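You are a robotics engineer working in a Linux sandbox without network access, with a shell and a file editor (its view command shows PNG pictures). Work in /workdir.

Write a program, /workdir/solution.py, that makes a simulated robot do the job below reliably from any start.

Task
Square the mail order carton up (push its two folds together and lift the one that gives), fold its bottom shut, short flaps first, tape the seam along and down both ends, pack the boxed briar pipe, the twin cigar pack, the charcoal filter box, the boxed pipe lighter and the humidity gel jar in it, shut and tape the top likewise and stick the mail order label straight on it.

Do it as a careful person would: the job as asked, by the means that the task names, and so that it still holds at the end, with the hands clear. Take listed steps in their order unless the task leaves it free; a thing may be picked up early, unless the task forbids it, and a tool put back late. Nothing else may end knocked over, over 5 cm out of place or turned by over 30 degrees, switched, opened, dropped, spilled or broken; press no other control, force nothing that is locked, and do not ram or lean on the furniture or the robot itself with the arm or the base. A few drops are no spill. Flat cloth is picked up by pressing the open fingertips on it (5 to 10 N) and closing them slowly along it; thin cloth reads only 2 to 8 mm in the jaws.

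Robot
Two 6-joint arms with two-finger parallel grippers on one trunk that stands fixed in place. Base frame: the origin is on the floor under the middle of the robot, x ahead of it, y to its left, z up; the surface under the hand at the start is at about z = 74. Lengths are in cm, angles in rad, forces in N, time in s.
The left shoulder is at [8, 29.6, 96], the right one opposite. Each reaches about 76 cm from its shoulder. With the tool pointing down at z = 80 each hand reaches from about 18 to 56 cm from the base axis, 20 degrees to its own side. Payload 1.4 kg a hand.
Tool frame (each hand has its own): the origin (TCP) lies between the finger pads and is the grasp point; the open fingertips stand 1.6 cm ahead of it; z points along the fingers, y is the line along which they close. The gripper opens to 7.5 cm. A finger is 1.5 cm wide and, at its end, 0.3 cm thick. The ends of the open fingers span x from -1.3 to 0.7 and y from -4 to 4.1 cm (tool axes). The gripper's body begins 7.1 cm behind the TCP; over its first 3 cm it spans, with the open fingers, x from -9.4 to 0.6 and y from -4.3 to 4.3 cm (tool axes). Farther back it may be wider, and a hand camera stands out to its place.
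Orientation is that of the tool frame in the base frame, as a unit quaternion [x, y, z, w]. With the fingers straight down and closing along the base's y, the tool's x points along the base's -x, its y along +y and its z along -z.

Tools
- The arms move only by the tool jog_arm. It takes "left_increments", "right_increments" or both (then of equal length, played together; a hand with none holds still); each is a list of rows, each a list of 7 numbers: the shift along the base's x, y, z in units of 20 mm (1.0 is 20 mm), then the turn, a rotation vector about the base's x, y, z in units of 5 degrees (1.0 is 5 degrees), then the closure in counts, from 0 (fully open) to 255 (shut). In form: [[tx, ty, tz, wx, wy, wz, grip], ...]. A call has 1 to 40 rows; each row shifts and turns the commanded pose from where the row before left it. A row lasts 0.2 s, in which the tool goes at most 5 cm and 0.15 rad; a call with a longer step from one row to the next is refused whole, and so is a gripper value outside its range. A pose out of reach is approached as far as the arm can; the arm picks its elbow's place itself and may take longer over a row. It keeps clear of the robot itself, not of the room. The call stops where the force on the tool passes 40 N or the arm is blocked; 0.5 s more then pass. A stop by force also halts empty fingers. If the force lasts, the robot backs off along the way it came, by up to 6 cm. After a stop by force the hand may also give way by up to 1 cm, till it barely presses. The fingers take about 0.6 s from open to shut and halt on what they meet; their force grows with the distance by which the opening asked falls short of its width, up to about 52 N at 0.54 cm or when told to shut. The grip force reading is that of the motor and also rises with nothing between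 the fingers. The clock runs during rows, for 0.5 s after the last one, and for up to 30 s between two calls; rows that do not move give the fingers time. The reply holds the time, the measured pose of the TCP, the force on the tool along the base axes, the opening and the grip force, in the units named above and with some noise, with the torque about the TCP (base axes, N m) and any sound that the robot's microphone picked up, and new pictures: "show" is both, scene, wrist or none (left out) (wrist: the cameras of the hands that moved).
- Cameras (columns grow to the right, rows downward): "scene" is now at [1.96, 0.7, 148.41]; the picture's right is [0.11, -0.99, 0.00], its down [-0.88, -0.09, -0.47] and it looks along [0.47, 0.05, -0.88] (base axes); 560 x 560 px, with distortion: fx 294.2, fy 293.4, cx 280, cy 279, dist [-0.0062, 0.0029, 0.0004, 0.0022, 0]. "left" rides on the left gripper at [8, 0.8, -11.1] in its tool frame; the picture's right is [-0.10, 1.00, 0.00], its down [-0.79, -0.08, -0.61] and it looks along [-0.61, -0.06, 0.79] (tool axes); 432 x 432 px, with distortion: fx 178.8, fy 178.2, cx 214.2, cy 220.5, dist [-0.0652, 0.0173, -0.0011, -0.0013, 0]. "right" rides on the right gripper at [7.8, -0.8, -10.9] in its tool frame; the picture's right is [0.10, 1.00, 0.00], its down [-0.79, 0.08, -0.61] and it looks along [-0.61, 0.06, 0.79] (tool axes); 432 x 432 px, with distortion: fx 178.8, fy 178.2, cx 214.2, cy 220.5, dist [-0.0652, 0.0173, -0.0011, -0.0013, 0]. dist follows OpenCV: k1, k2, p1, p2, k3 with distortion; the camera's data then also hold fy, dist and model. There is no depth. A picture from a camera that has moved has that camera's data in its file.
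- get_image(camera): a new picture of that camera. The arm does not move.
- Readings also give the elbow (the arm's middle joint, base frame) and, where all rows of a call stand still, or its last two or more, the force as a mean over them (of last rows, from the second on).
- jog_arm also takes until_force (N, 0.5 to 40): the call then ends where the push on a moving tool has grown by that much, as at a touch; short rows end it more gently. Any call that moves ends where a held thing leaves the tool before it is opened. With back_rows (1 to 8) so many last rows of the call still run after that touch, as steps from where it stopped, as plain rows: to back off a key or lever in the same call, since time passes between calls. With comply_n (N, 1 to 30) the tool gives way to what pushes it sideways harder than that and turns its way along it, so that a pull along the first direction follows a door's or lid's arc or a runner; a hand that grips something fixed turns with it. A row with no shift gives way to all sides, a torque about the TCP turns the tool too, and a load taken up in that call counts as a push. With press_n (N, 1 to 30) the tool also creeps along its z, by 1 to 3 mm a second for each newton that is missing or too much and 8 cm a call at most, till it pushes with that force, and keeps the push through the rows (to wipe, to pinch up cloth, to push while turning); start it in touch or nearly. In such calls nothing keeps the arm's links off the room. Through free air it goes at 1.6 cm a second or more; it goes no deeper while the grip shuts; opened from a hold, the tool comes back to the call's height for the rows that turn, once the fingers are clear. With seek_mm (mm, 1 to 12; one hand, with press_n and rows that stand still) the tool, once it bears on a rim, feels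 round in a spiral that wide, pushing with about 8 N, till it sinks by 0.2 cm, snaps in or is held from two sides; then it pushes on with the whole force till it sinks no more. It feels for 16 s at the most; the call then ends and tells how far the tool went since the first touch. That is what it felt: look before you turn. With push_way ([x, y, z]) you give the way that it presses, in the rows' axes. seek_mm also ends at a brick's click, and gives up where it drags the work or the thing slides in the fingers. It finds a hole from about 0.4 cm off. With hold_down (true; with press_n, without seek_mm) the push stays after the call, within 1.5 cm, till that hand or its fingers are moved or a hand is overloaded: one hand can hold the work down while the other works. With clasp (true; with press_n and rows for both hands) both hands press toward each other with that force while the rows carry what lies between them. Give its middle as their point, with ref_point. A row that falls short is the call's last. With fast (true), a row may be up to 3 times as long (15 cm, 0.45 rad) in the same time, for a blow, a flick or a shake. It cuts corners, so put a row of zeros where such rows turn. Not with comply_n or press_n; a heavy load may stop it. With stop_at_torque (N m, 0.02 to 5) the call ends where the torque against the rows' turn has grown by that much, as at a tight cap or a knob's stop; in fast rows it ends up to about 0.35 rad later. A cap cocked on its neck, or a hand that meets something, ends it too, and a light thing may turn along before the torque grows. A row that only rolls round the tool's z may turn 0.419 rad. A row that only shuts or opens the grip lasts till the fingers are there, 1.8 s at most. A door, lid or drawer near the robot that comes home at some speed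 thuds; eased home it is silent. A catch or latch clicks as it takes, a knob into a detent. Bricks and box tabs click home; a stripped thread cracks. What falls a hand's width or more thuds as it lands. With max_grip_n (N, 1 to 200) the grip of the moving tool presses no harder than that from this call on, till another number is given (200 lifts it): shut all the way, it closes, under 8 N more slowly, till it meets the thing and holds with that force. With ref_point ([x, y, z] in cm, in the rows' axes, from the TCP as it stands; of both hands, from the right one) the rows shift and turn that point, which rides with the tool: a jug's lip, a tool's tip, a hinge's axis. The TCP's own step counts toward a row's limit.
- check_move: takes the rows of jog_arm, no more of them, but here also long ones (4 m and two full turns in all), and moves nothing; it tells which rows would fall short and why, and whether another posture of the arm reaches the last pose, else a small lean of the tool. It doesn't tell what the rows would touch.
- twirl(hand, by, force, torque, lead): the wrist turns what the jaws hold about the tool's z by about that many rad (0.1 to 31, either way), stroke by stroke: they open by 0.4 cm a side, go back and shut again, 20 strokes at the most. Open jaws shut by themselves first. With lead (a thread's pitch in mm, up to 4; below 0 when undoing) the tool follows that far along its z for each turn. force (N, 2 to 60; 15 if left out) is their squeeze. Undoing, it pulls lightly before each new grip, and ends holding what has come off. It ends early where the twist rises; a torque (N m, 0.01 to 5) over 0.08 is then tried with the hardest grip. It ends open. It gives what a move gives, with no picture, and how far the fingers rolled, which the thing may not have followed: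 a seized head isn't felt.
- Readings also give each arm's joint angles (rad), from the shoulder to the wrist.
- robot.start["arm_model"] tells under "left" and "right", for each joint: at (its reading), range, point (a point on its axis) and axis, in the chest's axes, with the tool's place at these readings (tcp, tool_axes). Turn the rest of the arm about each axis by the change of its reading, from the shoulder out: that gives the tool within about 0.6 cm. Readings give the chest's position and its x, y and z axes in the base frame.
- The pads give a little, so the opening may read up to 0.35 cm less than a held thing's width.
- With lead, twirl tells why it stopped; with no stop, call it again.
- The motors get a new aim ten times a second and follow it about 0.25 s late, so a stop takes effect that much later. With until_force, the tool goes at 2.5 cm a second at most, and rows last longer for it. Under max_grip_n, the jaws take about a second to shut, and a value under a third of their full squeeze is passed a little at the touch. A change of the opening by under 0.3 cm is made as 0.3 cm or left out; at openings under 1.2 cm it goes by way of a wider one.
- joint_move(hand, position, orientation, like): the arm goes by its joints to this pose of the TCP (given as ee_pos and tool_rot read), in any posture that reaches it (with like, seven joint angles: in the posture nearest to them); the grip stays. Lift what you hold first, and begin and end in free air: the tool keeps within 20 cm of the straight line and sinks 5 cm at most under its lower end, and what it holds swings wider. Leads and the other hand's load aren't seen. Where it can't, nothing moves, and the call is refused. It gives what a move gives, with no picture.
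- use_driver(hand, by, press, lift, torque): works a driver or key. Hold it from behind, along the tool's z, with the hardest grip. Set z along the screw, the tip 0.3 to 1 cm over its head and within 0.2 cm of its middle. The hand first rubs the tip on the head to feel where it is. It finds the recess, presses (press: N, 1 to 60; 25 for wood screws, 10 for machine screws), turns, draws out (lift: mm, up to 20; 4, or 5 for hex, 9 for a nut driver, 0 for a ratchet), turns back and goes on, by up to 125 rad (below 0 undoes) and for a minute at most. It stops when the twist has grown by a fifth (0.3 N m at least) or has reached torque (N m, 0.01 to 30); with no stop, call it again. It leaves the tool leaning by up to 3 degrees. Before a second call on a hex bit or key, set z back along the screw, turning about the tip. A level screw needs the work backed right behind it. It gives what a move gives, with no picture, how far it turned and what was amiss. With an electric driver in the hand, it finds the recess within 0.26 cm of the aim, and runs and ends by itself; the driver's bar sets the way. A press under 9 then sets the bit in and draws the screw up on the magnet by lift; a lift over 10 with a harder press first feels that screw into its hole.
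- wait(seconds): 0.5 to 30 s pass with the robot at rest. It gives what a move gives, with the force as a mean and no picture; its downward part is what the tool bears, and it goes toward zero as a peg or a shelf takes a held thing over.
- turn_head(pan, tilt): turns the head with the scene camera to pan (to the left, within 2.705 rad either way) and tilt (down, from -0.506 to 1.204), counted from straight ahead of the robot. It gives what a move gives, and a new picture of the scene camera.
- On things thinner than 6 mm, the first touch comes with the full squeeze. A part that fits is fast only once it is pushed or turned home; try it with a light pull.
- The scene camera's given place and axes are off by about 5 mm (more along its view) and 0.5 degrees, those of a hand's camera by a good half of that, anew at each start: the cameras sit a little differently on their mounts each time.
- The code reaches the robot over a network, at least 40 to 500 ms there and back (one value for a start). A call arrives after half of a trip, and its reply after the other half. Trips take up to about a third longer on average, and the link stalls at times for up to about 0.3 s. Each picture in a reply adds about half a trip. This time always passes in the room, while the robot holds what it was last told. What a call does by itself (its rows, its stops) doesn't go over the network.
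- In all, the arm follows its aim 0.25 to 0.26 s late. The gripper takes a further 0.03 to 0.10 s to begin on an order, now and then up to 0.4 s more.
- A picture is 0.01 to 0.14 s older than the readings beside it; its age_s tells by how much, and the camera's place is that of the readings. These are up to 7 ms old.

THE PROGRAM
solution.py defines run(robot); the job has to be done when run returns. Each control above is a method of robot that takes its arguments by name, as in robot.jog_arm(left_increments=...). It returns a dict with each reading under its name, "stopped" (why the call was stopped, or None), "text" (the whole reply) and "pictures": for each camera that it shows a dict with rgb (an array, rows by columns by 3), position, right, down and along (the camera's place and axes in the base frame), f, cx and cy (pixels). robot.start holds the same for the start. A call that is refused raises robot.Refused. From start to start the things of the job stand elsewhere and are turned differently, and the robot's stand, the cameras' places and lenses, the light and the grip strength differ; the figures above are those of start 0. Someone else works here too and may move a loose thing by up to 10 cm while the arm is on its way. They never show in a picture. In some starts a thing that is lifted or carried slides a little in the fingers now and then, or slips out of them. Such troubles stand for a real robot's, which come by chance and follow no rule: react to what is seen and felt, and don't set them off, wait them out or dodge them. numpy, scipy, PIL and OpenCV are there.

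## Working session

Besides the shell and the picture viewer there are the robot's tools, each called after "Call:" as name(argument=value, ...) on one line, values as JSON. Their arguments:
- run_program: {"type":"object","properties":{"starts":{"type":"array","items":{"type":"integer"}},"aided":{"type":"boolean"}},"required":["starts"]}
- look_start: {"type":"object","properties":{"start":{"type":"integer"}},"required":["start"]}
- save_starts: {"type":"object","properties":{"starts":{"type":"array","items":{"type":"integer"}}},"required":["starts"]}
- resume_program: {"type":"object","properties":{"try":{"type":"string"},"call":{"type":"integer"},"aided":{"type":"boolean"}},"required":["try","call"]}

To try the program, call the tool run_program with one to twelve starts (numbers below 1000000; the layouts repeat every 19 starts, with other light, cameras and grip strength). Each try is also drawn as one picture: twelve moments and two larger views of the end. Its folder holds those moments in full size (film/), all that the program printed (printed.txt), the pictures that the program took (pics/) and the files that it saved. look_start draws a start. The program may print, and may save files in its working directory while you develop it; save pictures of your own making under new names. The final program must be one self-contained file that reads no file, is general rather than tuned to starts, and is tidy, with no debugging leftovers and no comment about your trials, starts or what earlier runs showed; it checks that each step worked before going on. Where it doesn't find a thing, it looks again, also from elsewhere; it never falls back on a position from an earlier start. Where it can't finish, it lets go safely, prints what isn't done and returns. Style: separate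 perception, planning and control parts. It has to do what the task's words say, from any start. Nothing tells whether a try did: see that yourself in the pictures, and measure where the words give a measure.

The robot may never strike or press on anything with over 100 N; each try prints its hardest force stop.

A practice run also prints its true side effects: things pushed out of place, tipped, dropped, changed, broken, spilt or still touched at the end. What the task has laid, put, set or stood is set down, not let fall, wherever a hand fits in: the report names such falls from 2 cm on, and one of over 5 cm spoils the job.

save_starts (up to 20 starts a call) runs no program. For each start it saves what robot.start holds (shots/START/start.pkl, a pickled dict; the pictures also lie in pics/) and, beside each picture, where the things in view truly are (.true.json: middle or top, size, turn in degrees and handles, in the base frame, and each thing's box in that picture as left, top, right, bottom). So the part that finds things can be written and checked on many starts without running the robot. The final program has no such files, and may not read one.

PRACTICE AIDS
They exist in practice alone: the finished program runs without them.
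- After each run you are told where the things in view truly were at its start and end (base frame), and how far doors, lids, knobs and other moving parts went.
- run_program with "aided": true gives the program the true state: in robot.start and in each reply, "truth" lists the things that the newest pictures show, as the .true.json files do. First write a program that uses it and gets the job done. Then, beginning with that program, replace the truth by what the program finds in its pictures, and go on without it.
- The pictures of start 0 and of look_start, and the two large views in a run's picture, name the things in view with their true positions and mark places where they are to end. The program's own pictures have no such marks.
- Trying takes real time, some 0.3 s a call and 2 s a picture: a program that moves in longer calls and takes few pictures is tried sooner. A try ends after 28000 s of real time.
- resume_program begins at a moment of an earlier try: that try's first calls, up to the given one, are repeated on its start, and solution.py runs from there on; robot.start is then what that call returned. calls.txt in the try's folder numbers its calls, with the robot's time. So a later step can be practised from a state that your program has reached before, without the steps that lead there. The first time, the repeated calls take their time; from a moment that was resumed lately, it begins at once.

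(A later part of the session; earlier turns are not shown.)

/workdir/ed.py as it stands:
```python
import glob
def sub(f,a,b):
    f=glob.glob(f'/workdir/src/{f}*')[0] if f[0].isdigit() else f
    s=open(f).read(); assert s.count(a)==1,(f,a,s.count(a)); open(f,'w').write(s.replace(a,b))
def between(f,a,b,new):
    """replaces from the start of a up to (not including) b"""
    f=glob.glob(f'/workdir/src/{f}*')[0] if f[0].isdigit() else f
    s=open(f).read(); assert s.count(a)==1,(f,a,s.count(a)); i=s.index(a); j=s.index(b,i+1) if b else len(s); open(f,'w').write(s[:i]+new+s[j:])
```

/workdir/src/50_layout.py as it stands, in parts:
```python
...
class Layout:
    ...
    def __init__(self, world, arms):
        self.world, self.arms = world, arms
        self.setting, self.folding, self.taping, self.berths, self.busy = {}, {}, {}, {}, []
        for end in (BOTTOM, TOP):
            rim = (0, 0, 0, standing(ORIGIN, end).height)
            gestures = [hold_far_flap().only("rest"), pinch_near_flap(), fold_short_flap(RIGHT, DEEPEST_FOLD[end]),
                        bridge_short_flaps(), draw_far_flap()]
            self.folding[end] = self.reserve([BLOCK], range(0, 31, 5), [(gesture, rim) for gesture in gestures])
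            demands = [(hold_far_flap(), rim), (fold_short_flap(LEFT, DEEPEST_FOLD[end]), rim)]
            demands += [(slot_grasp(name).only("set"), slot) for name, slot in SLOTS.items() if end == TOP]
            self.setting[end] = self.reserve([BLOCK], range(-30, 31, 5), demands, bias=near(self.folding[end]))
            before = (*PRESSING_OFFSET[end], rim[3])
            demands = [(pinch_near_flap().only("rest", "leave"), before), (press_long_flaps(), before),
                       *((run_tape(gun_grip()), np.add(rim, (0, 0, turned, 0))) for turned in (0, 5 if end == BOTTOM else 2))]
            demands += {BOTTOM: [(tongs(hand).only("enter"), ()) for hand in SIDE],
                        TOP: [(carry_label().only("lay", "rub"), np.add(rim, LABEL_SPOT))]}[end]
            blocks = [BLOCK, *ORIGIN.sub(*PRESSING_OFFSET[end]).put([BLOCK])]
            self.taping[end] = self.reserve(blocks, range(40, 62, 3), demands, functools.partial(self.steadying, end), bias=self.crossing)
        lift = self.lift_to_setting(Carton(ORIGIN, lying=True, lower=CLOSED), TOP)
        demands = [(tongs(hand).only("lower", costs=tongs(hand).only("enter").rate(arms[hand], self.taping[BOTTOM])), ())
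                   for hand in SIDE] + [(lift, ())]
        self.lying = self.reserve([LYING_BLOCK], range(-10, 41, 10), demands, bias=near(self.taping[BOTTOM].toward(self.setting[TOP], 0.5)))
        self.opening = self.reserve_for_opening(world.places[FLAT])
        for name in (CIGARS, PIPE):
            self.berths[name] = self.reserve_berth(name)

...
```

```bash
cd /workdir && cat src/45_gestures.py
```

```text
# ======================================================================================
# Planning: gestures
# ======================================================================================

PINCH_DEPTH, PINCH_ASIDE, PINCH_UPRIGHT = 1.3, -3.0, 92
PINCH_STYLES = {"dip": (20, 28, 35, 40), "skew": (-35, -45, -25, -55, -63)}
ROLLER = np.array([14.15, -5.1, 2.9])
GUN_CENTRE, GUN_WEIGHT = np.array([2.7, 0.2, 2.9]), 4.0
SLOTS = {CIGARS: (3.0, -4.0, 90, 0.7), PIPE: (-2.8, -4.0, 90, 0.7), JAR: (3.0, -8.2, 90, 3.3),
         FILTERS: (3.0, -1.4, 90, 3.3), LIGHTER: (-2.8, -2.0, 90, 4.5)}
LABEL_SPOT = (3.7, 0.0, -90, 0.3)


def on_flap(inward, half, bend, radius):
    """A point on a flap whose hinge lies `half` from the rim's middle, and the way to push it."""
    return (radius * (sind(bend) * inward + cosd(bend) * Z) - half * inward), cosd(bend) * inward - sind(bend) * Z


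@functools.lru_cache(maxsize=None)
def push_fold(hand, first=0):
    """Shut fingertips on the creases of the lying carton's folds. The right fold is the one that gives and rises.

    `first` is the angle that the walls have to begin with.
    """
    side = SIDE[hand]

    def build(lean, flip, tilt, along):
        stop = np.array([0, LENGTH / 2 + 0.2, 0.25 + 0.6 * abs(sind(lean))])
        upright = rot_y(-lean) @ DOWN @ rot_z(flip)

        def aim(angle, push=0.0):
            fold = rot_x(-angle) @ (0, -WIDTH - 0.25, -0.3) + (along, -LENGTH / 2, np.interp(angle, (12, 30), (0.8, -0.7)))
            if hand == LEFT:
                return Aim(stop, rot_x(-tilt) @ upright, force=push * unit(fold - stop) * Y - (3 + push / 8) * Z)
            axes = rot_x(np.interp(angle, (15, 40, 85, 120), (tilt, 12, 12, 32))) @ upright
            return Aim(fold, axes, force=np.interp(angle, (0, 8, 30, 50), (-1, 1, 1, 0)) * Z - push * unit(fold - stop))

        start, end = aim(first).relaxed(), aim(66).relaxed()
        return {"enter": [start.moved(side * 1.5 * Y + 5 * Z), start.moved(side * 0.8 * Y + Z)],
                "land": [aim(first).moved(side * gap * Y) for gap in (0.6, -0.7)] + [aim(first, 4), aim(first, 11)],
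                "carry": [aim(8, 11).but(force=aim(8, 11).force * (1, 1, hand == RIGHT))],
                "push": [aim(10, push) for push in (20, 26, 31, 34, 34)],
                "crack": [aim(15, 14), aim(22, 11), aim(30, 8), aim(40, 6)],
                "open": [aim(60, 5), aim(80, 4.5), aim(95, 4), aim(108, 3.5)],
                "leave": [aim(90, 1), aim(78).relaxed(), end, end.moved(side * 2 * Y + 0.7 * Z),
                          end.moved((0, 4, 4) if hand == LEFT else (0, -8, 0.7))]}

    choices = {"tilt": (45, 38), "along": (0,)} if hand == LEFT else {"tilt": (35, 25, 45), "along": (0, 2, -2.5)}
    gesture = Gesture(hand, build, lean=(0, 15, -15, 30, -30, 42), flip=(0, 180), **choices)
    return gesture.only(costs=gesture.costs + [abs(style["lean"]) / 100 + abs(style["along"]) / 20 for style in gesture.styles])


def pinch_axes(dip, skew):
    return rot_y(dip) @ frame(X, -Y) @ rot_y(skew)


def lift_flap(back, height):
    """Pinches the upper flap of the lying carton and swings it up about the edge that lies `back` from the middle."""
    def build(dip, skew):
        def aim(angle, opening=SHUT, lift=0.0):
            point = rot_y(angle) @ (PINCH_DEPTH + 0.8 * (angle <= dip) - FLAP - WALL / 2 - back, PINCH_ASIDE, height) + (back, 0, lift)
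            return Aim(point, pinch_axes(np.interp(angle, (dip, 90), (dip, PINCH_UPRIGHT)), skew), opening, ref=ZERO)

        mouth = aim(0, WIDE, 0.02 * dip)
        loose = max(1.3, 0.3 + 2.6 * np.tan(np.radians(dip - 6)))
        return {"enter": [mouth.moved(rot_y(dip) @ (-6, 0, 0)), mouth], "hook": [aim(4, loose)],
                "raise": [aim(dip - 14, loose), aim(dip - 8), aim(dip)],
                "swing": [aim(angle, lift=4.5) for angle in np.linspace(dip, 90, 7)], "set": [aim(90, lift=2).moved(-X), aim(90)]}

    return Gesture(RIGHT, build, **PINCH_STYLES).only("enter", "raise")


@functools.lru_cache(maxsize=None)
def hold_far_flap():
    """Where lift_flap ends, in the frame of the standing carton's rim."""
    def build(dip, skew):
        hold = Aim(np.array([WIDTH / 2 + 0.2, PINCH_ASIDE, FLAP - PINCH_DEPTH]), pinch_axes(PINCH_UPRIGHT, skew), ref=ZERO)
        rest = hold.but(axes=pinch_axes(83, skew)).moved(-0.8 * X)
        above = rest.but(opening=4.0).moved((0, -2, 5))
        return {"enter": [above, hold.but(opening=4.0)], "hold": [hold], "rest": [rest], "leave": [above]}

    return Gesture(RIGHT, build, **PINCH_STYLES).only("hold")


def fold_short_flap(hand, deepest, shear=90):
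    """Folds a short flap far in, as it springs half of the way back.

    Open fingers square the walls until the flap is between them; near the held wall they shear them least.
    """
    inward, squaring = -SIDE[hand] * Y, hand == LEFT
    aside = WIDTH * np.array([(1 - sind(shear)) / 4, 0.5 * cosd(shear), 0])

    def build(lean, twist):
        def aim(bend, push=0.0, radius=7.1, opening=SHUT):
            tilt, early = np.interp(bend, (80, 135), (40, 18)), squaring * np.interp(bend, (50, 100), (1, 0))
            point, way = on_flap(inward, LENGTH / 2 + 0.2, bend, radius)
            axes = rot_z(twist - 3 * early) @ rot_y(lean * (early - 1)) @ frame(sind(tilt) * inward - cosd(tilt) * Z, -inward)
            return Aim(point + 3.5 * early * X - 0.4 * Z - 0.5 * way, axes, opening * squaring, push * way, TIP - 0.5 * X)

        return {"enter": [aim(-20, 0, radius, WIDE).moved(aside) for radius in (12, 7.2)],
                "fold": [aim(bend, 4.0 if bend else 3.0, opening=WIDE * (bend < 45))
                         for bend in (0, 20, 38, 58, 80, (80 + deepest) / 2, deepest)],
                "leave": [aim(deepest - 25, 1), aim(70), aim(30, 0, 11)]}

    return Gesture(hand, build, lean=(8, 16, 24), twist=(0,) if squaring else (0, -15, -30, 15))


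@functools.lru_cache(maxsize=None)
def pinch_near_flap(first=0):
    """Holds the near long flap by its left end; the fold's moment comes with a push that keeps the carton down."""
    def build(skew):
        def aim(bend, opening=SHUT, out=0.0, down=0.0):
            point = on_flap(X, WIDTH / 2 + 0.15, bend, 6.3 + 0.6 * out)[0] + (LENGTH / 2 - 1.3 + out) * Y
            axes = rot_y(bend) @ frame(-Z, Y) @ rot_y(skew)
            return Aim(point, axes, opening, -down * Z, ZERO, -down * point[0] / 100 * Y)

        return {"enter": [aim(first, 5.7, 4.5), aim(first, 5.7)], "half": [aim(max(first, bend), down=5) for bend in (20, 40, 55)],
                "fold": [aim(72, down=5), aim(55, down=3)], "rest": [aim(41)], "leave": [aim(41, 3.1, 4)]}

    return Gesture(LEFT, build, skew=(-70, -76, -62))


@functools.lru_cache(maxsize=None)
def bridge_short_flaps():
    """The fingertips hold the left short flap down and the hand's camera the right one."""
    def build(slew):
        def aim(height, push=0.0):
            axes = rot_z(slew) @ frame(sind(56) * Y - cosd(56) * Z, -Z)
            tip = Aim(np.array([5.3 + 0.09 * slew, 7.4, height]), axes, ref=TIP + 0.6 * X)
            return tip.about(np.array([5.2, 0, -4.5])).but(force=-push * Z)

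        return {"enter": [aim(12), aim(6)], "press": [aim(2, 6), aim(0, 9)], "leave": [aim(4), aim(12)]}

    return Gesture(RIGHT, build, slew=(-10, -4))


@functools.lru_cache(maxsize=None)
def draw_far_flap():
    """The outer face of the shut fingers draws the far long flap toward the robot."""
    def build(skew, along):
        def aim(bend, push, tilt, depth, gap=0.0):
            way = rot_y(-max(tilt + 10, bend - 12)) @ -X
            point = on_flap(-X, WIDTH / 2 + 0.15, bend, FLAP)[0] + along * Y - gap * way
            return Aim(point, pinch_axes(90 - tilt, skew), SHUT, push * way, TIP + (-0.3, 0.3 + 0.27 * depth, -depth))

        start = aim(-5, 0, 35, 3, gap=2)
        return {"enter": [start.moved(4 * Z), start],
                "fold": [aim(10, 7, 35, 2.6), aim(28, 9, 35, 2), *(aim(bend, 9, 30, 1.4) for bend in (45, 60, 73, 86))],
                "leave": [aim(60, 2, 30, 1.4), aim(40, 0, 30, 1.5, gap=2.5)]}

    return Gesture(RIGHT, build, skew=(0, -15, -30), along=(-5, -7.5))


def pressing_axes(tilt, lean, slew):
    return rot_z(slew) @ rot_x(-lean) @ frame(-sind(tilt) * X - cosd(tilt) * Z, Z)


@functools.lru_cache(maxsize=None)
def press_long_flaps():
    """The fingers' slanted backs hold both long flaps shut.

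    They slide along the seam as they sink, so that the flaps' edges do not catch on them.
    """
    def build(lean, slew):
        def aim(ahead, left, height, push=0.0):
            axes = pressing_axes(np.interp(height, (2, 5), (31, 40)), lean, slew)
            return Aim(np.array([ahead, left, height]), axes, SHUT, -push * Z, np.array([-1.9, 0, 0.5]))

        return {"enter": [aim(-3.6, 2, 11.5), aim(-3.6, 2, 8)],
                "press": [aim(-3.8, 4, 5.3, 6), aim(-4, 5.7, 3.2, 13), aim(-3.3, 6.5, 1, 18), aim(-2.6, 6.5, 0.5, 20)],
                "leave": [aim(-2.6, 6.5, 0.7), aim(-1, 6.5, 3.5)]}

    return Gesture(LEFT, build, lean=(20, 12, 28), slew=(0, -10, 10))


@functools.lru_cache(maxsize=None)
def steady_carton():
    """Shut fingertips press the closed carton onto the table, so that it stands the tape gun's push."""
    def build(lean, slew, tilt, left):
        aim = Aim(np.array([np.interp(left, (0.5, 4), (3.5, 6.3)), left, 0.6]), pressing_axes(tilt, lean, slew))
        aside = aim.but(point=np.array([7, left, 3.6]))
        return {"enter": [aside], "press": [aim.moved(1.5 * Z), aim, aim.but(force=-20 * Z)], "leave": [aim, aside]}

    return Gesture(LEFT, build, lean=(10, 20, 0, 30), slew=(0, 15, 30), tilt=(34, 25, 42), left=(0.5, -2, 6))


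def gun_grip(dip=10, flip=180):
    """The fingers round the handle of the gun that lies on its side, in the gun's frame."""
    return Aim(np.array([-6.0, -1.65, 2.3]), rot_y(-dip) @ DOWN @ rot_z(flip), ref=ZERO)


@functools.lru_cache(maxsize=None)
def take_gun(for_taping):
    def build(dip):
        grip = gun_grip(dip, 180 * for_taping).but(opening=6.5)
        return {"enter": [grip.moved(7 * Z), grip]}

    return Gesture(RIGHT, build, dip=(10,) if for_taping else (30, 20, 40, 8, -8))


def run_tape(grip):
    """The gun's roller goes up the right wall, along the seam and down the left wall, where a tilt cuts."""
    def aim(left, height, pitch, inward=0.0, down=0.0):
        gun = rot_x(pitch) @ np.c_[-Y, Z, -X]
        return Aim(np.array([0, left, height]), gun @ grip.axes, SHUT, inward * Y - down * Z, (ROLLER - grip.tcp) @ grip.axes)

    def build():
        wall, top, low = LENGTH / 2 + BOARD + 1.15, 1.4, -6.3
        return {"enter": [aim(-wall - 2.5, -1, 90), aim(-wall - 1.8, low, 90)],
                "first wall": [aim(-wall, low, 90), aim(-wall, low, 90, 7), aim(-wall, -3, 90, 7, -1), aim(-wall, -1, 90, 6, -1)],
                "first edge": [aim(-wall, -0.6, 90, 1, -1), aim(-wall - 0.2, top + 1.2, 90)],
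                "landing": [aim(-11.6, top + 1.2, 90), aim(-11.4, top, 90, 0.5, 8)],
                "first half": [aim(-3, top, 80, 1, 9)],
                "second half": [aim(2, top, 70, 1, 9), aim(9.5, top, 44, 1, 9)],
                "second edge": [aim(9.5, top, 44, 1, 9), aim(11.7, top, 40, 0.7, 9), aim(11.9, top, 38, 0, 1),
                                aim(wall + 0.8, top, 38), aim(wall + 0.8, -2.2, 38)],
                "second wall": [aim(wall, -2.6, 38, -6, 1), aim(wall, low, 44, -7, 1)],
                "cut": [aim(wall, low, 50, -6), aim(wall, low, 62, -5)],
                "leave": [aim(wall, low, 55), aim(wall + 3, low + 2, 52)]}

    handle, _, head = SHAPES[GUN].bounds
    points = (np.vstack([filled([handle, head], 6.0), cylinder(3.6, 0.9, 5.4, (0, 5.8))[::2]]) - grip.tcp) @ grip.axes
    return Gesture(RIGHT, build, np.c_[points, np.zeros(len(points))])


@functools.lru_cache(maxsize=None)
def tongs(hand):
    """A fingertip on each end wall lifts the carton off its middle, so that it swings onto its side."""
    side = SIDE[hand]

    def build(lean, flip, twist, tilt):
        def aim(ahead, height, push=0.0, gap=0.0):
            point = np.array([ahead, side * (LENGTH / 2 + BOARD + 0.25 + gap), height])
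            axes = rot_x(-side * tilt) @ rot_y(-lean) @ DOWN @ rot_z(flip + twist)
            return Aim(point, axes, SHUT, push * (0.06 * Z - side * Y))

        return {"enter": [aim(-5.5, 21, gap=3), aim(-5.5, 14, gap=2)],
                "lift": [aim(-5.5, 14), aim(-5.5, 14, 10), aim(-5.5, 21.5, 10)],
                "lower": [aim(-6.5, 21.5, 10), aim(-6.5, 18, 10), aim(-3, 17, 10), aim(0.4, 14.6, 10)],
                "leave": [aim(0.4, 14.4), aim(0.4, 14.6, gap=2), aim(0.4, 20, gap=4)]}

    return Gesture(hand, build, lean=(0, 15, 30, -15, 45, 60), flip=(0, 180), twist=(0, 18, -18), tilt=(27, 20))


@functools.lru_cache(maxsize=None)
def grasp(hand, name, level=True):
    """Takes a good across its width. Unless `level`, the jaws may lean, which reaches farther."""
    length, width, height = SHAPES[name].size

    def build(tilt, shift, roll, yaw):
        low = max(0.5 + 0.9 * abs(sind(tilt)) + 3.5 * abs(sind(roll)), height - 2.8)
        aim = Aim(np.array([0, 0, low]), rot_z(yaw) @ rot_x(roll) @ rot_y(tilt) @ DOWN, width + 2.0).about(0.6 * Z)
        aim = aim.but(point=np.array([shift, 0, aim.point[2]]))
        depth = WALL + FLAP + 2 - SLOTS[name][3]
        return {"enter": [aim.moved(5.5 * Z), aim], "carry": [aim.but(opening=SHUT).moved(depth * Z)],
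                "set": [aim.but(opening=width + 0.9).moved(up * Z) for up in np.linspace(depth, 0, 5)]}

    gesture = Gesture(hand, build, tilt=(0, 10, -10, 20, -20, 30, -30, 42, -42),
                      shift=(0, 2, -2, 4, -4) if length > 10 else (0,),
                      roll=(0,) if level or name == JAR else (0, 10, -10, 18, -18),
                      yaw=range(0, 360, 30 if name == JAR else 180))
    return gesture.only(costs=np.array([abs(s["tilt"]) / 200 + abs(s["shift"]) / 25 + abs(s["roll"]) / 40 for s in gesture.styles]))


def rake(hand, depth, height):
    """Shut fingers reach over a good that lies too far off, and draw it nearer."""
    def build(tilt, flip):
        axes = rot_y(-tilt) @ DOWN @ rot_z(flip)
        start = Aim(np.array([depth + 1.2 + 1.3 * np.tan(np.radians(tilt + 15)), 0, height - 1.1]), axes)
        return {"enter": [start.moved(4 * Z - 3 * X), start.moved(2 * Z), start], "draw": [start.moved(-8 * X)],
                "leave": [start.moved(5 * Z - 7 * X)]}

    return Gesture(hand, build, tilt=(25, 35, 45, 52), flip=(90, -90))


def label_axes(dip, skew):
    return rot_y(dip) @ rot_z(skew) @ frame(X, -Y)


@functools.lru_cache(maxsize=None)
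def carry_label():
    """Peels the label off by its free end and lays it down; told in the frame of the label's middle.

    Its glue holds on to the lower finger, so the upper finger pins it down while the jaws open.
    """
    def build(skew):
        def aim(ahead, height, dip, opening=SHUT):
            return Aim(np.array([ahead - 3.6, 0, height]), label_axes(dip, skew), opening)

        def pin(ahead, opening, push=8.0, height=0.3):
            return aim(ahead, height, 93, opening).but(ref=TIP - opening / 2 * Y, force=-push * Z)

        return {"enter": [aim(-4, 2.5, 30, 3.7), aim(0, 0.2, 30, 3.7)],
                "peel": [aim(ahead, height, 35) for ahead, height in ((0.7, 2.3), (1.8, 4.3), (3, 6.3), (4, 8.3), (5, 11.3))],
                "lay": [aim(0, 8, 25), aim(0.4, 4, 33), aim(0, 1.6, 33)],
                "pin": [aim(0.3, 1.2, 65), pin(0.6, SHUT, 0, 1.0), pin(1.8, 1.4, 0, 1.0), pin(1.8, 1.4), pin(3, 4), pin(4, WIDE)],
                "rub": [pin(8.8, WIDE), pin(-1.8, WIDE), pin(-1.8, WIDE, 0)], "leave": [pin(-1.8, WIDE, 0, 4)]}

    return Gesture(RIGHT, build, skew=(25, 12, 0, 38, -15))
```

```bash
cd /workdir && cat > e.py <<'EOF'
from ed import *
sub('50','range(40, 62, 3), demands','range(40, 59 if end == BOTTOM else 62, 3), demands')
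EOF
python3 e.py && cat devrun.py && cat src/60_control.py
```

```text
"""dev wrapper: logs calls, checkpoints stages"""
import lib,traceback,time,os
from lib import *
SH={'left wall':'W','right wall':'W','left bottom flap':'lb','right bottom flap':'rb','front bottom flap':'nb','back bottom flap':'fb','left top flap':'lt','right top flap':'rt','back top flap':'nt','front top flap':'ft'}
TN={**NAMES,GUN:'red tape gun',FEEDER:'label'}
v=lambda a:'('+','.join('%.1f'%x for x in a)+')'
def where():
    S=traceback.extract_stack(); a=[f for f in S if '80_job' in f.filename and f.name!='push_against_hold'][-1:]+[f for f in S if '70_sk' in f.filename][-1:]
    return '/'.join(f'{f.name[:10]}{f.lineno}' for f in a)
class Proxy:
    def __init__(s,robot,show): s.r=robot; s.start=robot.start; s.Refused=robot.Refused; s.n=0; s.out=open('out.txt','w',buffering=1); s.T=tru(robot.start); s.ang={}; s.show=show; s.log=[]; s.stage=0
    def say(s,*a): print(s.n,*a,file=s.out)
    def __getattr__(s,name):
        def call(**k):
            w=where()
            if name=='jog_arm' and s.stage in s.show and not any(x in w for x in('/go','get_r')): k['show']='scene'
            rep=getattr(s.r,name)(**k); s.n+=1; T=tru(rep); s.T=T; s.log.append((s.n,w,{**{a:b for a,b in rep.items() if a not in('pictures','text')},'cams':list(rep.get('pictures') or ())}))
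            rep.pop('truth',0); return rep
        return call
    def angles(s):
        o=''
        for n,k in SH.items():
            if n in s.T and abs(s.T[n]['now']-s.ang.get(k,0))>2.5: s.ang[k]=s.T[n]['now']; o+=f' {k}{s.ang[k]:.0f}'
        return o
def carton_err(c,T):
    M=np.array([b.mean(0) for b in c.solids[::3]]); E=[M[norm(M-t['centre']).argmin()]-t['centre'] for n,t in T.items() if n.endswith('wall') or n=='carton']
    return v(np.mean(E,0))+'%.1f'%norm(np.array(E)).max() if E else '?'
def make(last=99,show=(),resume=None,hook=None,once=()):
    def run(robot):
        P=Proxy(robot,show); states=[]; take=Body.take
        def take2(b,rep):
            was={h:(H.aim,H.wanted.copy(),H.readings,H.width) for h,H in b.hands.items()}
            try: return take(b,rep)
            finally:
                o=''
                for h,H in b.hands.items():
                    a,_,q,wd=was[h]
                    if np.abs(q-H.readings).max()>.01 or abs(wd-H.width)>.1: o+=f' {h[0].upper()}{v(H.pose().point-a.point)}'+(f'w{H.width:.2f}' if abs(wd-H.width)>.1 else '')
                w=where(); ang=P.angles(); hd=(rep.get('heard') or '').replace('rip, ','r')+''.join(re.findall(r'out of reach.*?\((.*?)\)',rep['text']))
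                if '/go' not in w and 'get_r' not in w or ang or hd or rep['stopped']: P.say(w+o+ang,hd,rep['stopped'] or '')
        Body.take=take2
        def state(): return pickle.dumps({**{k:x for k,x in job.__dict__.items() if k not in('body','layout')},'hands':job.body.hands})
        fc=World.follow_carton
        def fc2(w,views,*a,**k):
            states.append((P.n,'carton',len(views),a,state())); e=carton_err(w.carton,P.T); r=fc(w,views,*a,**k); c=w.carton
            P.say('  SEE',int(r),v(c.place),'s%.0f'%c.shear+'L'*c.lying,np.int32(c.upper),'err',e,'>',carton_err(c,P.T)); return r
        World.follow_carton=fc2
        def err(w,n):
            if TN.get(n) not in P.T or n not in w.places: return 0,''
            t=P.T[TN[n]]; p=w.places[n]; e=[p.x-t['centre'][0],p.y-t['centre'][1],0 if n==JAR else wrap(p.yaw-t['yaw'],90)]; return max(abs(e[0]),abs(e[1]),abs(e[2])/7),n[:3]+v(e)
        cf=World.confirm
        def cf2(w,views,n):
            states.append((P.n,'confirm',len(views),(n,),state())); r=cf(w,views,n); P.say('  CONFIRM',n,int(r),v(w.places[n]),err(w,n)[1]); return r
        World.confirm=cf2
        sv=World.survey
        def sv2(w,sc,names):
            states.append((P.n,'survey',1,(list(names),),state())); r=sv(w,sc,names); bad=[e for m,e in(err(w,n) for n in names) if m>.5]
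            if r or bad and w.errors['scene'].any(): P.say('  SURVEY missing',r,*bad)
            return r
        World.survey=sv2
        ch=Worker.choose
        def ch2(j,g,p,*a):
            c=j.rate(g,p,*a); P.say('  plan',where().split('/')[0],g.hand[0],'%.1f'%c.min(),*g.styles[c.argmin()].values()); return ch(j,g,p,*a)
        Worker.choose=ch2
        lib.print=lambda *a:P.say('PRINT',*a)
        first=0
        if resume:
            first=resume[1]; n,d,hands=pickle.load(open(glob.glob(f'/workdir/runs/{resume[0]}/ck{first}_*.pkl')[0],'rb')); P.n=n
            job=Job.__new__(Job); job.__dict__.update(d); b=job.body=Body.__new__(Body); b.robot,b.hands,b.left,b.right,b.heard=P,hands,hands[LEFT],hands[RIGHT],''
        else: job=Job(P)
        try:
            if hook: hook(job,P)
            for k,(name,step) in list(enumerate(job.steps().items()))[first:last+2]:
                pickle.dump((P.n,{a:b for a,b in job.__dict__.items() if a!='body'},job.body.hands),open(f'ck{k}_{P.n}.pkl','wb'))
                if k>last: break
                P.stage=k; P.say('=====',k,name); [job.attempt(f) if k not in once else f() for f in step]
                if k==1: L=job.layout; P.say('layout',*(v(p) for p in(L.opening,L.setting[BOTTOM],L.folding[BOTTOM],L.taping[BOTTOM],L.lying,L.setting[TOP],L.folding[TOP],L.taping[TOP])))
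            P.say('END ok')
        except Trouble as e: P.say('END TROUBLE',e); P.get_image(camera='scene'); P.say(P.angles())
        except Exception: P.say('END ERROR',traceback.format_exc()[-900:])
        pickle.dump((P.log,states),open('log.pkl','wb'))
    return run
# ======================================================================================
# Control
# ======================================================================================

ROW_TIME, ROW_SHIFT, ROW_TURN, ROWS_PER_CALL = 0.2, 4.6, 0.14, 40
FRICTION_LAG = np.radians([0.2, 0.47, 0.36, 0.26, 0.45, 0.3])
SAG = np.radians([0.0, 0.15, -0.24, 0.08, -0.04, 0.09])
HARDEST_GRIP = 200
SLIPPED = re.compile(r"row (?P<row>\d+) \((?P<hand>left|right) hand\): the held thing left")
FELL_SHORT = re.compile(r"(?P<hand>left|right) hand out of reach.*?row (?P<row>\d+).*?short by (?P<by>[\d.]+) cm")


class Trouble(Exception):
    """A step did not work."""


def expect(condition, trouble):
    if not condition:
        raise Trouble(trouble)


@dataclass
class Cargo:
    """What a hand carries, in tool axes."""
    boxes: list = ()
    weight: float = 0.0
    centre: np.ndarray = field(default_factory=ZERO.copy)

    @classmethod
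    def of(cls, boxes, aim, weight, centre):
        return cls([(box - aim.tcp) @ aim.axes for box in boxes], weight, (centre - aim.tcp) @ aim.axes)

    @property
    def balls(self):
        return np.pad(filled(self.boxes, 2.5), ((0, 0), (0, 1))) if self.boxes else ()


class Hand:
    """One soft arm: it pushes by being told to go beyond where it is meant to be."""

    def __init__(self, name, reply):
        self.name, self.arm, self.cargo = name, Arm(name), Cargo()
        self.read(reply)
        self.aim = Aim(ZERO, DOWN, self.width)
        self.give_in()

    def read(self, reply):
        self.readings = np.array(reply[self.name + "_joint angles"], float)[[0, 1, 3, 4, 5, 6]]
        self.width = reply[self.name + "_grip_width"]
        self.read_pose = (np.array(reply[self.name + "_ee_pos"], float),
                          Rotation.from_quat(reply[self.name + "_tool_rot"]).as_matrix())

    def give_in(self):
        """Takes the measured pose as the aim, as the robot does after a stop."""
        self.aim, self.wanted = self.pose(), self.joints
        self.told, self.told_pose = self.readings, self.read_pose
        self.lag = self.trim = np.zeros(6)

    def recalibrate(self, arm):
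        self.wanted = self.wanted + arm.offsets - self.arm.offsets
        self.arm = arm
        self.aim = self.pose(self.wanted)

    @property
    def joints(self):
        return self.readings + self.arm.offsets

    def pose(self, joints=None):
        tcp, axes, _, _ = self.arm.chain(self.joints if joints is None else joints)
        return Aim(tcp + axes @ self.aim.ref, axes, self.aim.opening, ref=self.aim.ref)

    @property
    def miss(self):
        return self.pose().point - self.aim.point

    def balls(self, loaded=True):
        return self.arm.balls(self.joints, self.width, self.cargo.balls if loaded else ())

    def held_boxes(self):
        pose = self.pose()
        return [pose.tcp + box @ pose.axes.T for box in self.cargo.boxes]

    def order(self, joints, aim):
        """The joint readings to ask for, so that the arm gets to `joints` and pushes as aimed."""
        tcp, axes, _, _ = self.arm.chain(joints)
        strain = self.arm.strain(joints, aim.point, aim.force, aim.moment)
        strain = strain + self.arm.strain(joints, tcp + axes @ self.cargo.centre, self.cargo.weight * Z)
        self.lag = np.clip(self.lag + 2 * (joints - self.wanted), -FRICTION_LAG, FRICTION_LAG)
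        self.trim = self.trim * np.exp(-3 * np.abs(joints - self.wanted).max())
        self.wanted, self.aim = joints, aim
        order = joints + strain + self.lag + SAG + self.trim - self.arm.offsets
        return np.clip(order, JOINT_LOW - 0.02, JOINT_HIGH + 0.02)

    def trail(self, order, count):
        return np.linspace(self.told, order, count + 1)

    def rows_needed(self, order):
        tcps, axes, _, _ = Arm(self.name).chain(self.trail(order, 8))
        shifts, turns = norm(np.diff(tcps, axis=0)), norm(to_rotvec(axes[1:] @ axes[:-1].swapaxes(1, 2)))
        return int(8 * max(shifts.max() / ROW_SHIFT, turns.max() / ROW_TURN)) + 1

    def tell(self, order):
        self.told, self.told_pose = order, Arm(self.name).chain(order)[:2]

    def row(self, order):
        tcp, axes = self.told_pose
        self.tell(order)
        shift, turned = self.told_pose[0] - tcp, np.degrees(to_rotvec(self.told_pose[1] @ axes.T))
        return [*(shift / 2).tolist(), *(turned / 5).tolist(), int(round(255 * (1 - np.clip(self.aim.opening / WIDE, 0, 1))))]

    def halt(self, before, order, short):
        """Notes that the rows have ended `short` cm before an order."""
        length = norm(np.subtract(*Arm(self.name).chain(np.array([before, order]))[0]))
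        self.tell(order + (before - order) * min(short / (length + 1e-6), 1))


class Body:
    """Moves the two arms and takes pictures."""

    def __init__(self, robot):
        self.robot = robot
        self.hands = {name: Hand(name, robot.start) for name in SIDE}
        self.left, self.right = self.hands[LEFT], self.hands[RIGHT]
        self.heard = ""

    def play(self, steps, **options):
        """Sends steps, each {hand: (joints, aim)}, as rows.

        It goes on where a mere flap has left the fingers, or where a row has fallen a little short.
        """
        hands = {name: self.hands[name] for name in steps[0]}
        rows, trails, owners = {name: [] for name in hands}, {name: [hand.told] for name, hand in hands.items()}, [0]
        for k, step in enumerate(steps):
            orders = {name: hand.order(*step[name]) for name, hand in hands.items()}
            count = max(hand.rows_needed(orders[name]) for name, hand in hands.items())
            owners += [k] * count
            for name, hand in hands.items():
                trails[name] += list(hand.trail(orders[name], count)[1:])
                rows[name] += [hand.row(order) for order in trails[name][-count:]]
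        still = {name: (hand.wanted, hand.aim) for name, hand in self.hands.items()}
        for first in range(0, len(owners) - 1, ROWS_PER_CALL):
            increments = {name + "_increments": rows[name][first:first + ROWS_PER_CALL] for name in hands}
            reply = self.take(self.robot.jog_arm(**increments, **options))
            slip, short = SLIPPED.search(reply["stopped"] or ""), FELL_SHORT.search(reply["text"])
            if slip and not self.hands[slip["hand"]].cargo.weight:
                return self.play([{**still, **step} for step in steps[owners[first + int(slip["row"])]:]], **options)
            expect(not reply["stopped"], reply["stopped"])
            if short:
                row = first + int(short["row"])
                for name, hand in hands.items():
                    hand.halt(*trails[name][row - 1:row + 1], float(short["by"]) * (name == short["hand"]))
                expect(float(short["by"]) < 3, f"the {short['hand']} arm is hemmed in")
                return self.play(steps[owners[row] + 1:], **options) if owners[row] < owners[-1] else None

    def take(self, reply):
        self.heard += reply.get("heard") or ""
        for hand in self.hands.values():
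            hand.read(reply)
            if reply["stopped"]:
                hand.give_in()
        return reply

    def move(self, left=None, right=None, speed=10.0, hold=0, **options):
        """Takes the hands in step through their aims, on straight lines."""
        ways = {name: way if isinstance(way, list) else [way] for name, way in ((LEFT, left), (RIGHT, right)) if way}
        starts = {name: self.hands[name].aim for name in ways}
        steps = []
        for k in range(max(map(len, ways.values()))):
            ends = {name: way[min(k, len(way) - 1)] for name, way in ways.items()}
            time = max(starts[name].time_to(ends[name], speed) for name in ways)
            for part in np.linspace(0, 1, int(time / ROW_TIME) + 2)[1:]:
                aims = {name: starts[name].toward(ends[name], part) for name in ways}
                steps.append({name: (self.hands[name].arm.reach(aim), aim) for name, aim in aims.items()})
            starts = ends
        self.play(steps + steps[-1:] * hold, **options)

    def swing(self, routes, opening=None, pace=1.0):
        """Takes hands through postures, {hand: [joints]}, on straight lines of their joints."""
        paths = {name: np.array([self.hands[name].wanted, *route]) for name, route in routes.items()}
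        lengths = {name: np.cumsum(np.r_[0, np.abs(np.diff(path, axis=0)).max(1) + 1e-6]) for name, path in paths.items()}
        count = int(max(length[-1] for length in lengths.values()) / (0.09 * pace)) + 1
        steps = []
        for part in np.cumsum(np.r_[0.25, 0.6, np.ones(count), 0.6, 0.25]) / (count + 1.7):
            step = {}
            for name, path in paths.items():
                joints = np.array([np.interp(part * lengths[name][-1], lengths[name], angles) for angles in path.T])
                aim = self.hands[name].pose(joints)
                step[name] = joints, aim if opening is None else aim.but(opening=opening)
            steps.append(step)
        self.play(steps)

    def relax(self):
        """Takes all push off the hands, where they are."""
        for hand in self.hands.values():
            hand.aim, hand.wanted = hand.pose(), hand.joints
        self.move(self.left.aim, self.right.aim, hold=3)

    def settle(self, *names):
        """Takes out what friction has left between the aims and the measured poses."""
        for name in names:
            hand = self.hands[name]
            hand.trim = hand.trim + np.clip(hand.wanted - hand.joints, -0.015, 0.015)
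        self.move(**{name: self.hands[name].aim for name in names})

    def grip(self, name, opening=SHUT, force=HARDEST_GRIP):
        """Shuts or opens the fingers and gives their opening."""
        self.move(**{name: self.hands[name].aim.but(opening=opening)}, hold=4, max_grip_n=force)
        return self.hands[name].width

    def turn_head(self, pan, tilt):
        self.robot.turn_head(pan=pan, tilt=tilt)

    def picture(self, camera):
        """A view in which all that the robot itself covers is marked as hidden."""
        view = View(self.robot.get_image(camera=camera)["pictures"][camera])
        for hand in self.hands.values():
            centres, radii = hand.balls(loaded=False)
            view = view.without_balls(centres, 1.15 * radii + 0.7)
        return view.without([PLATE], 3) if camera == "scene" else view
```

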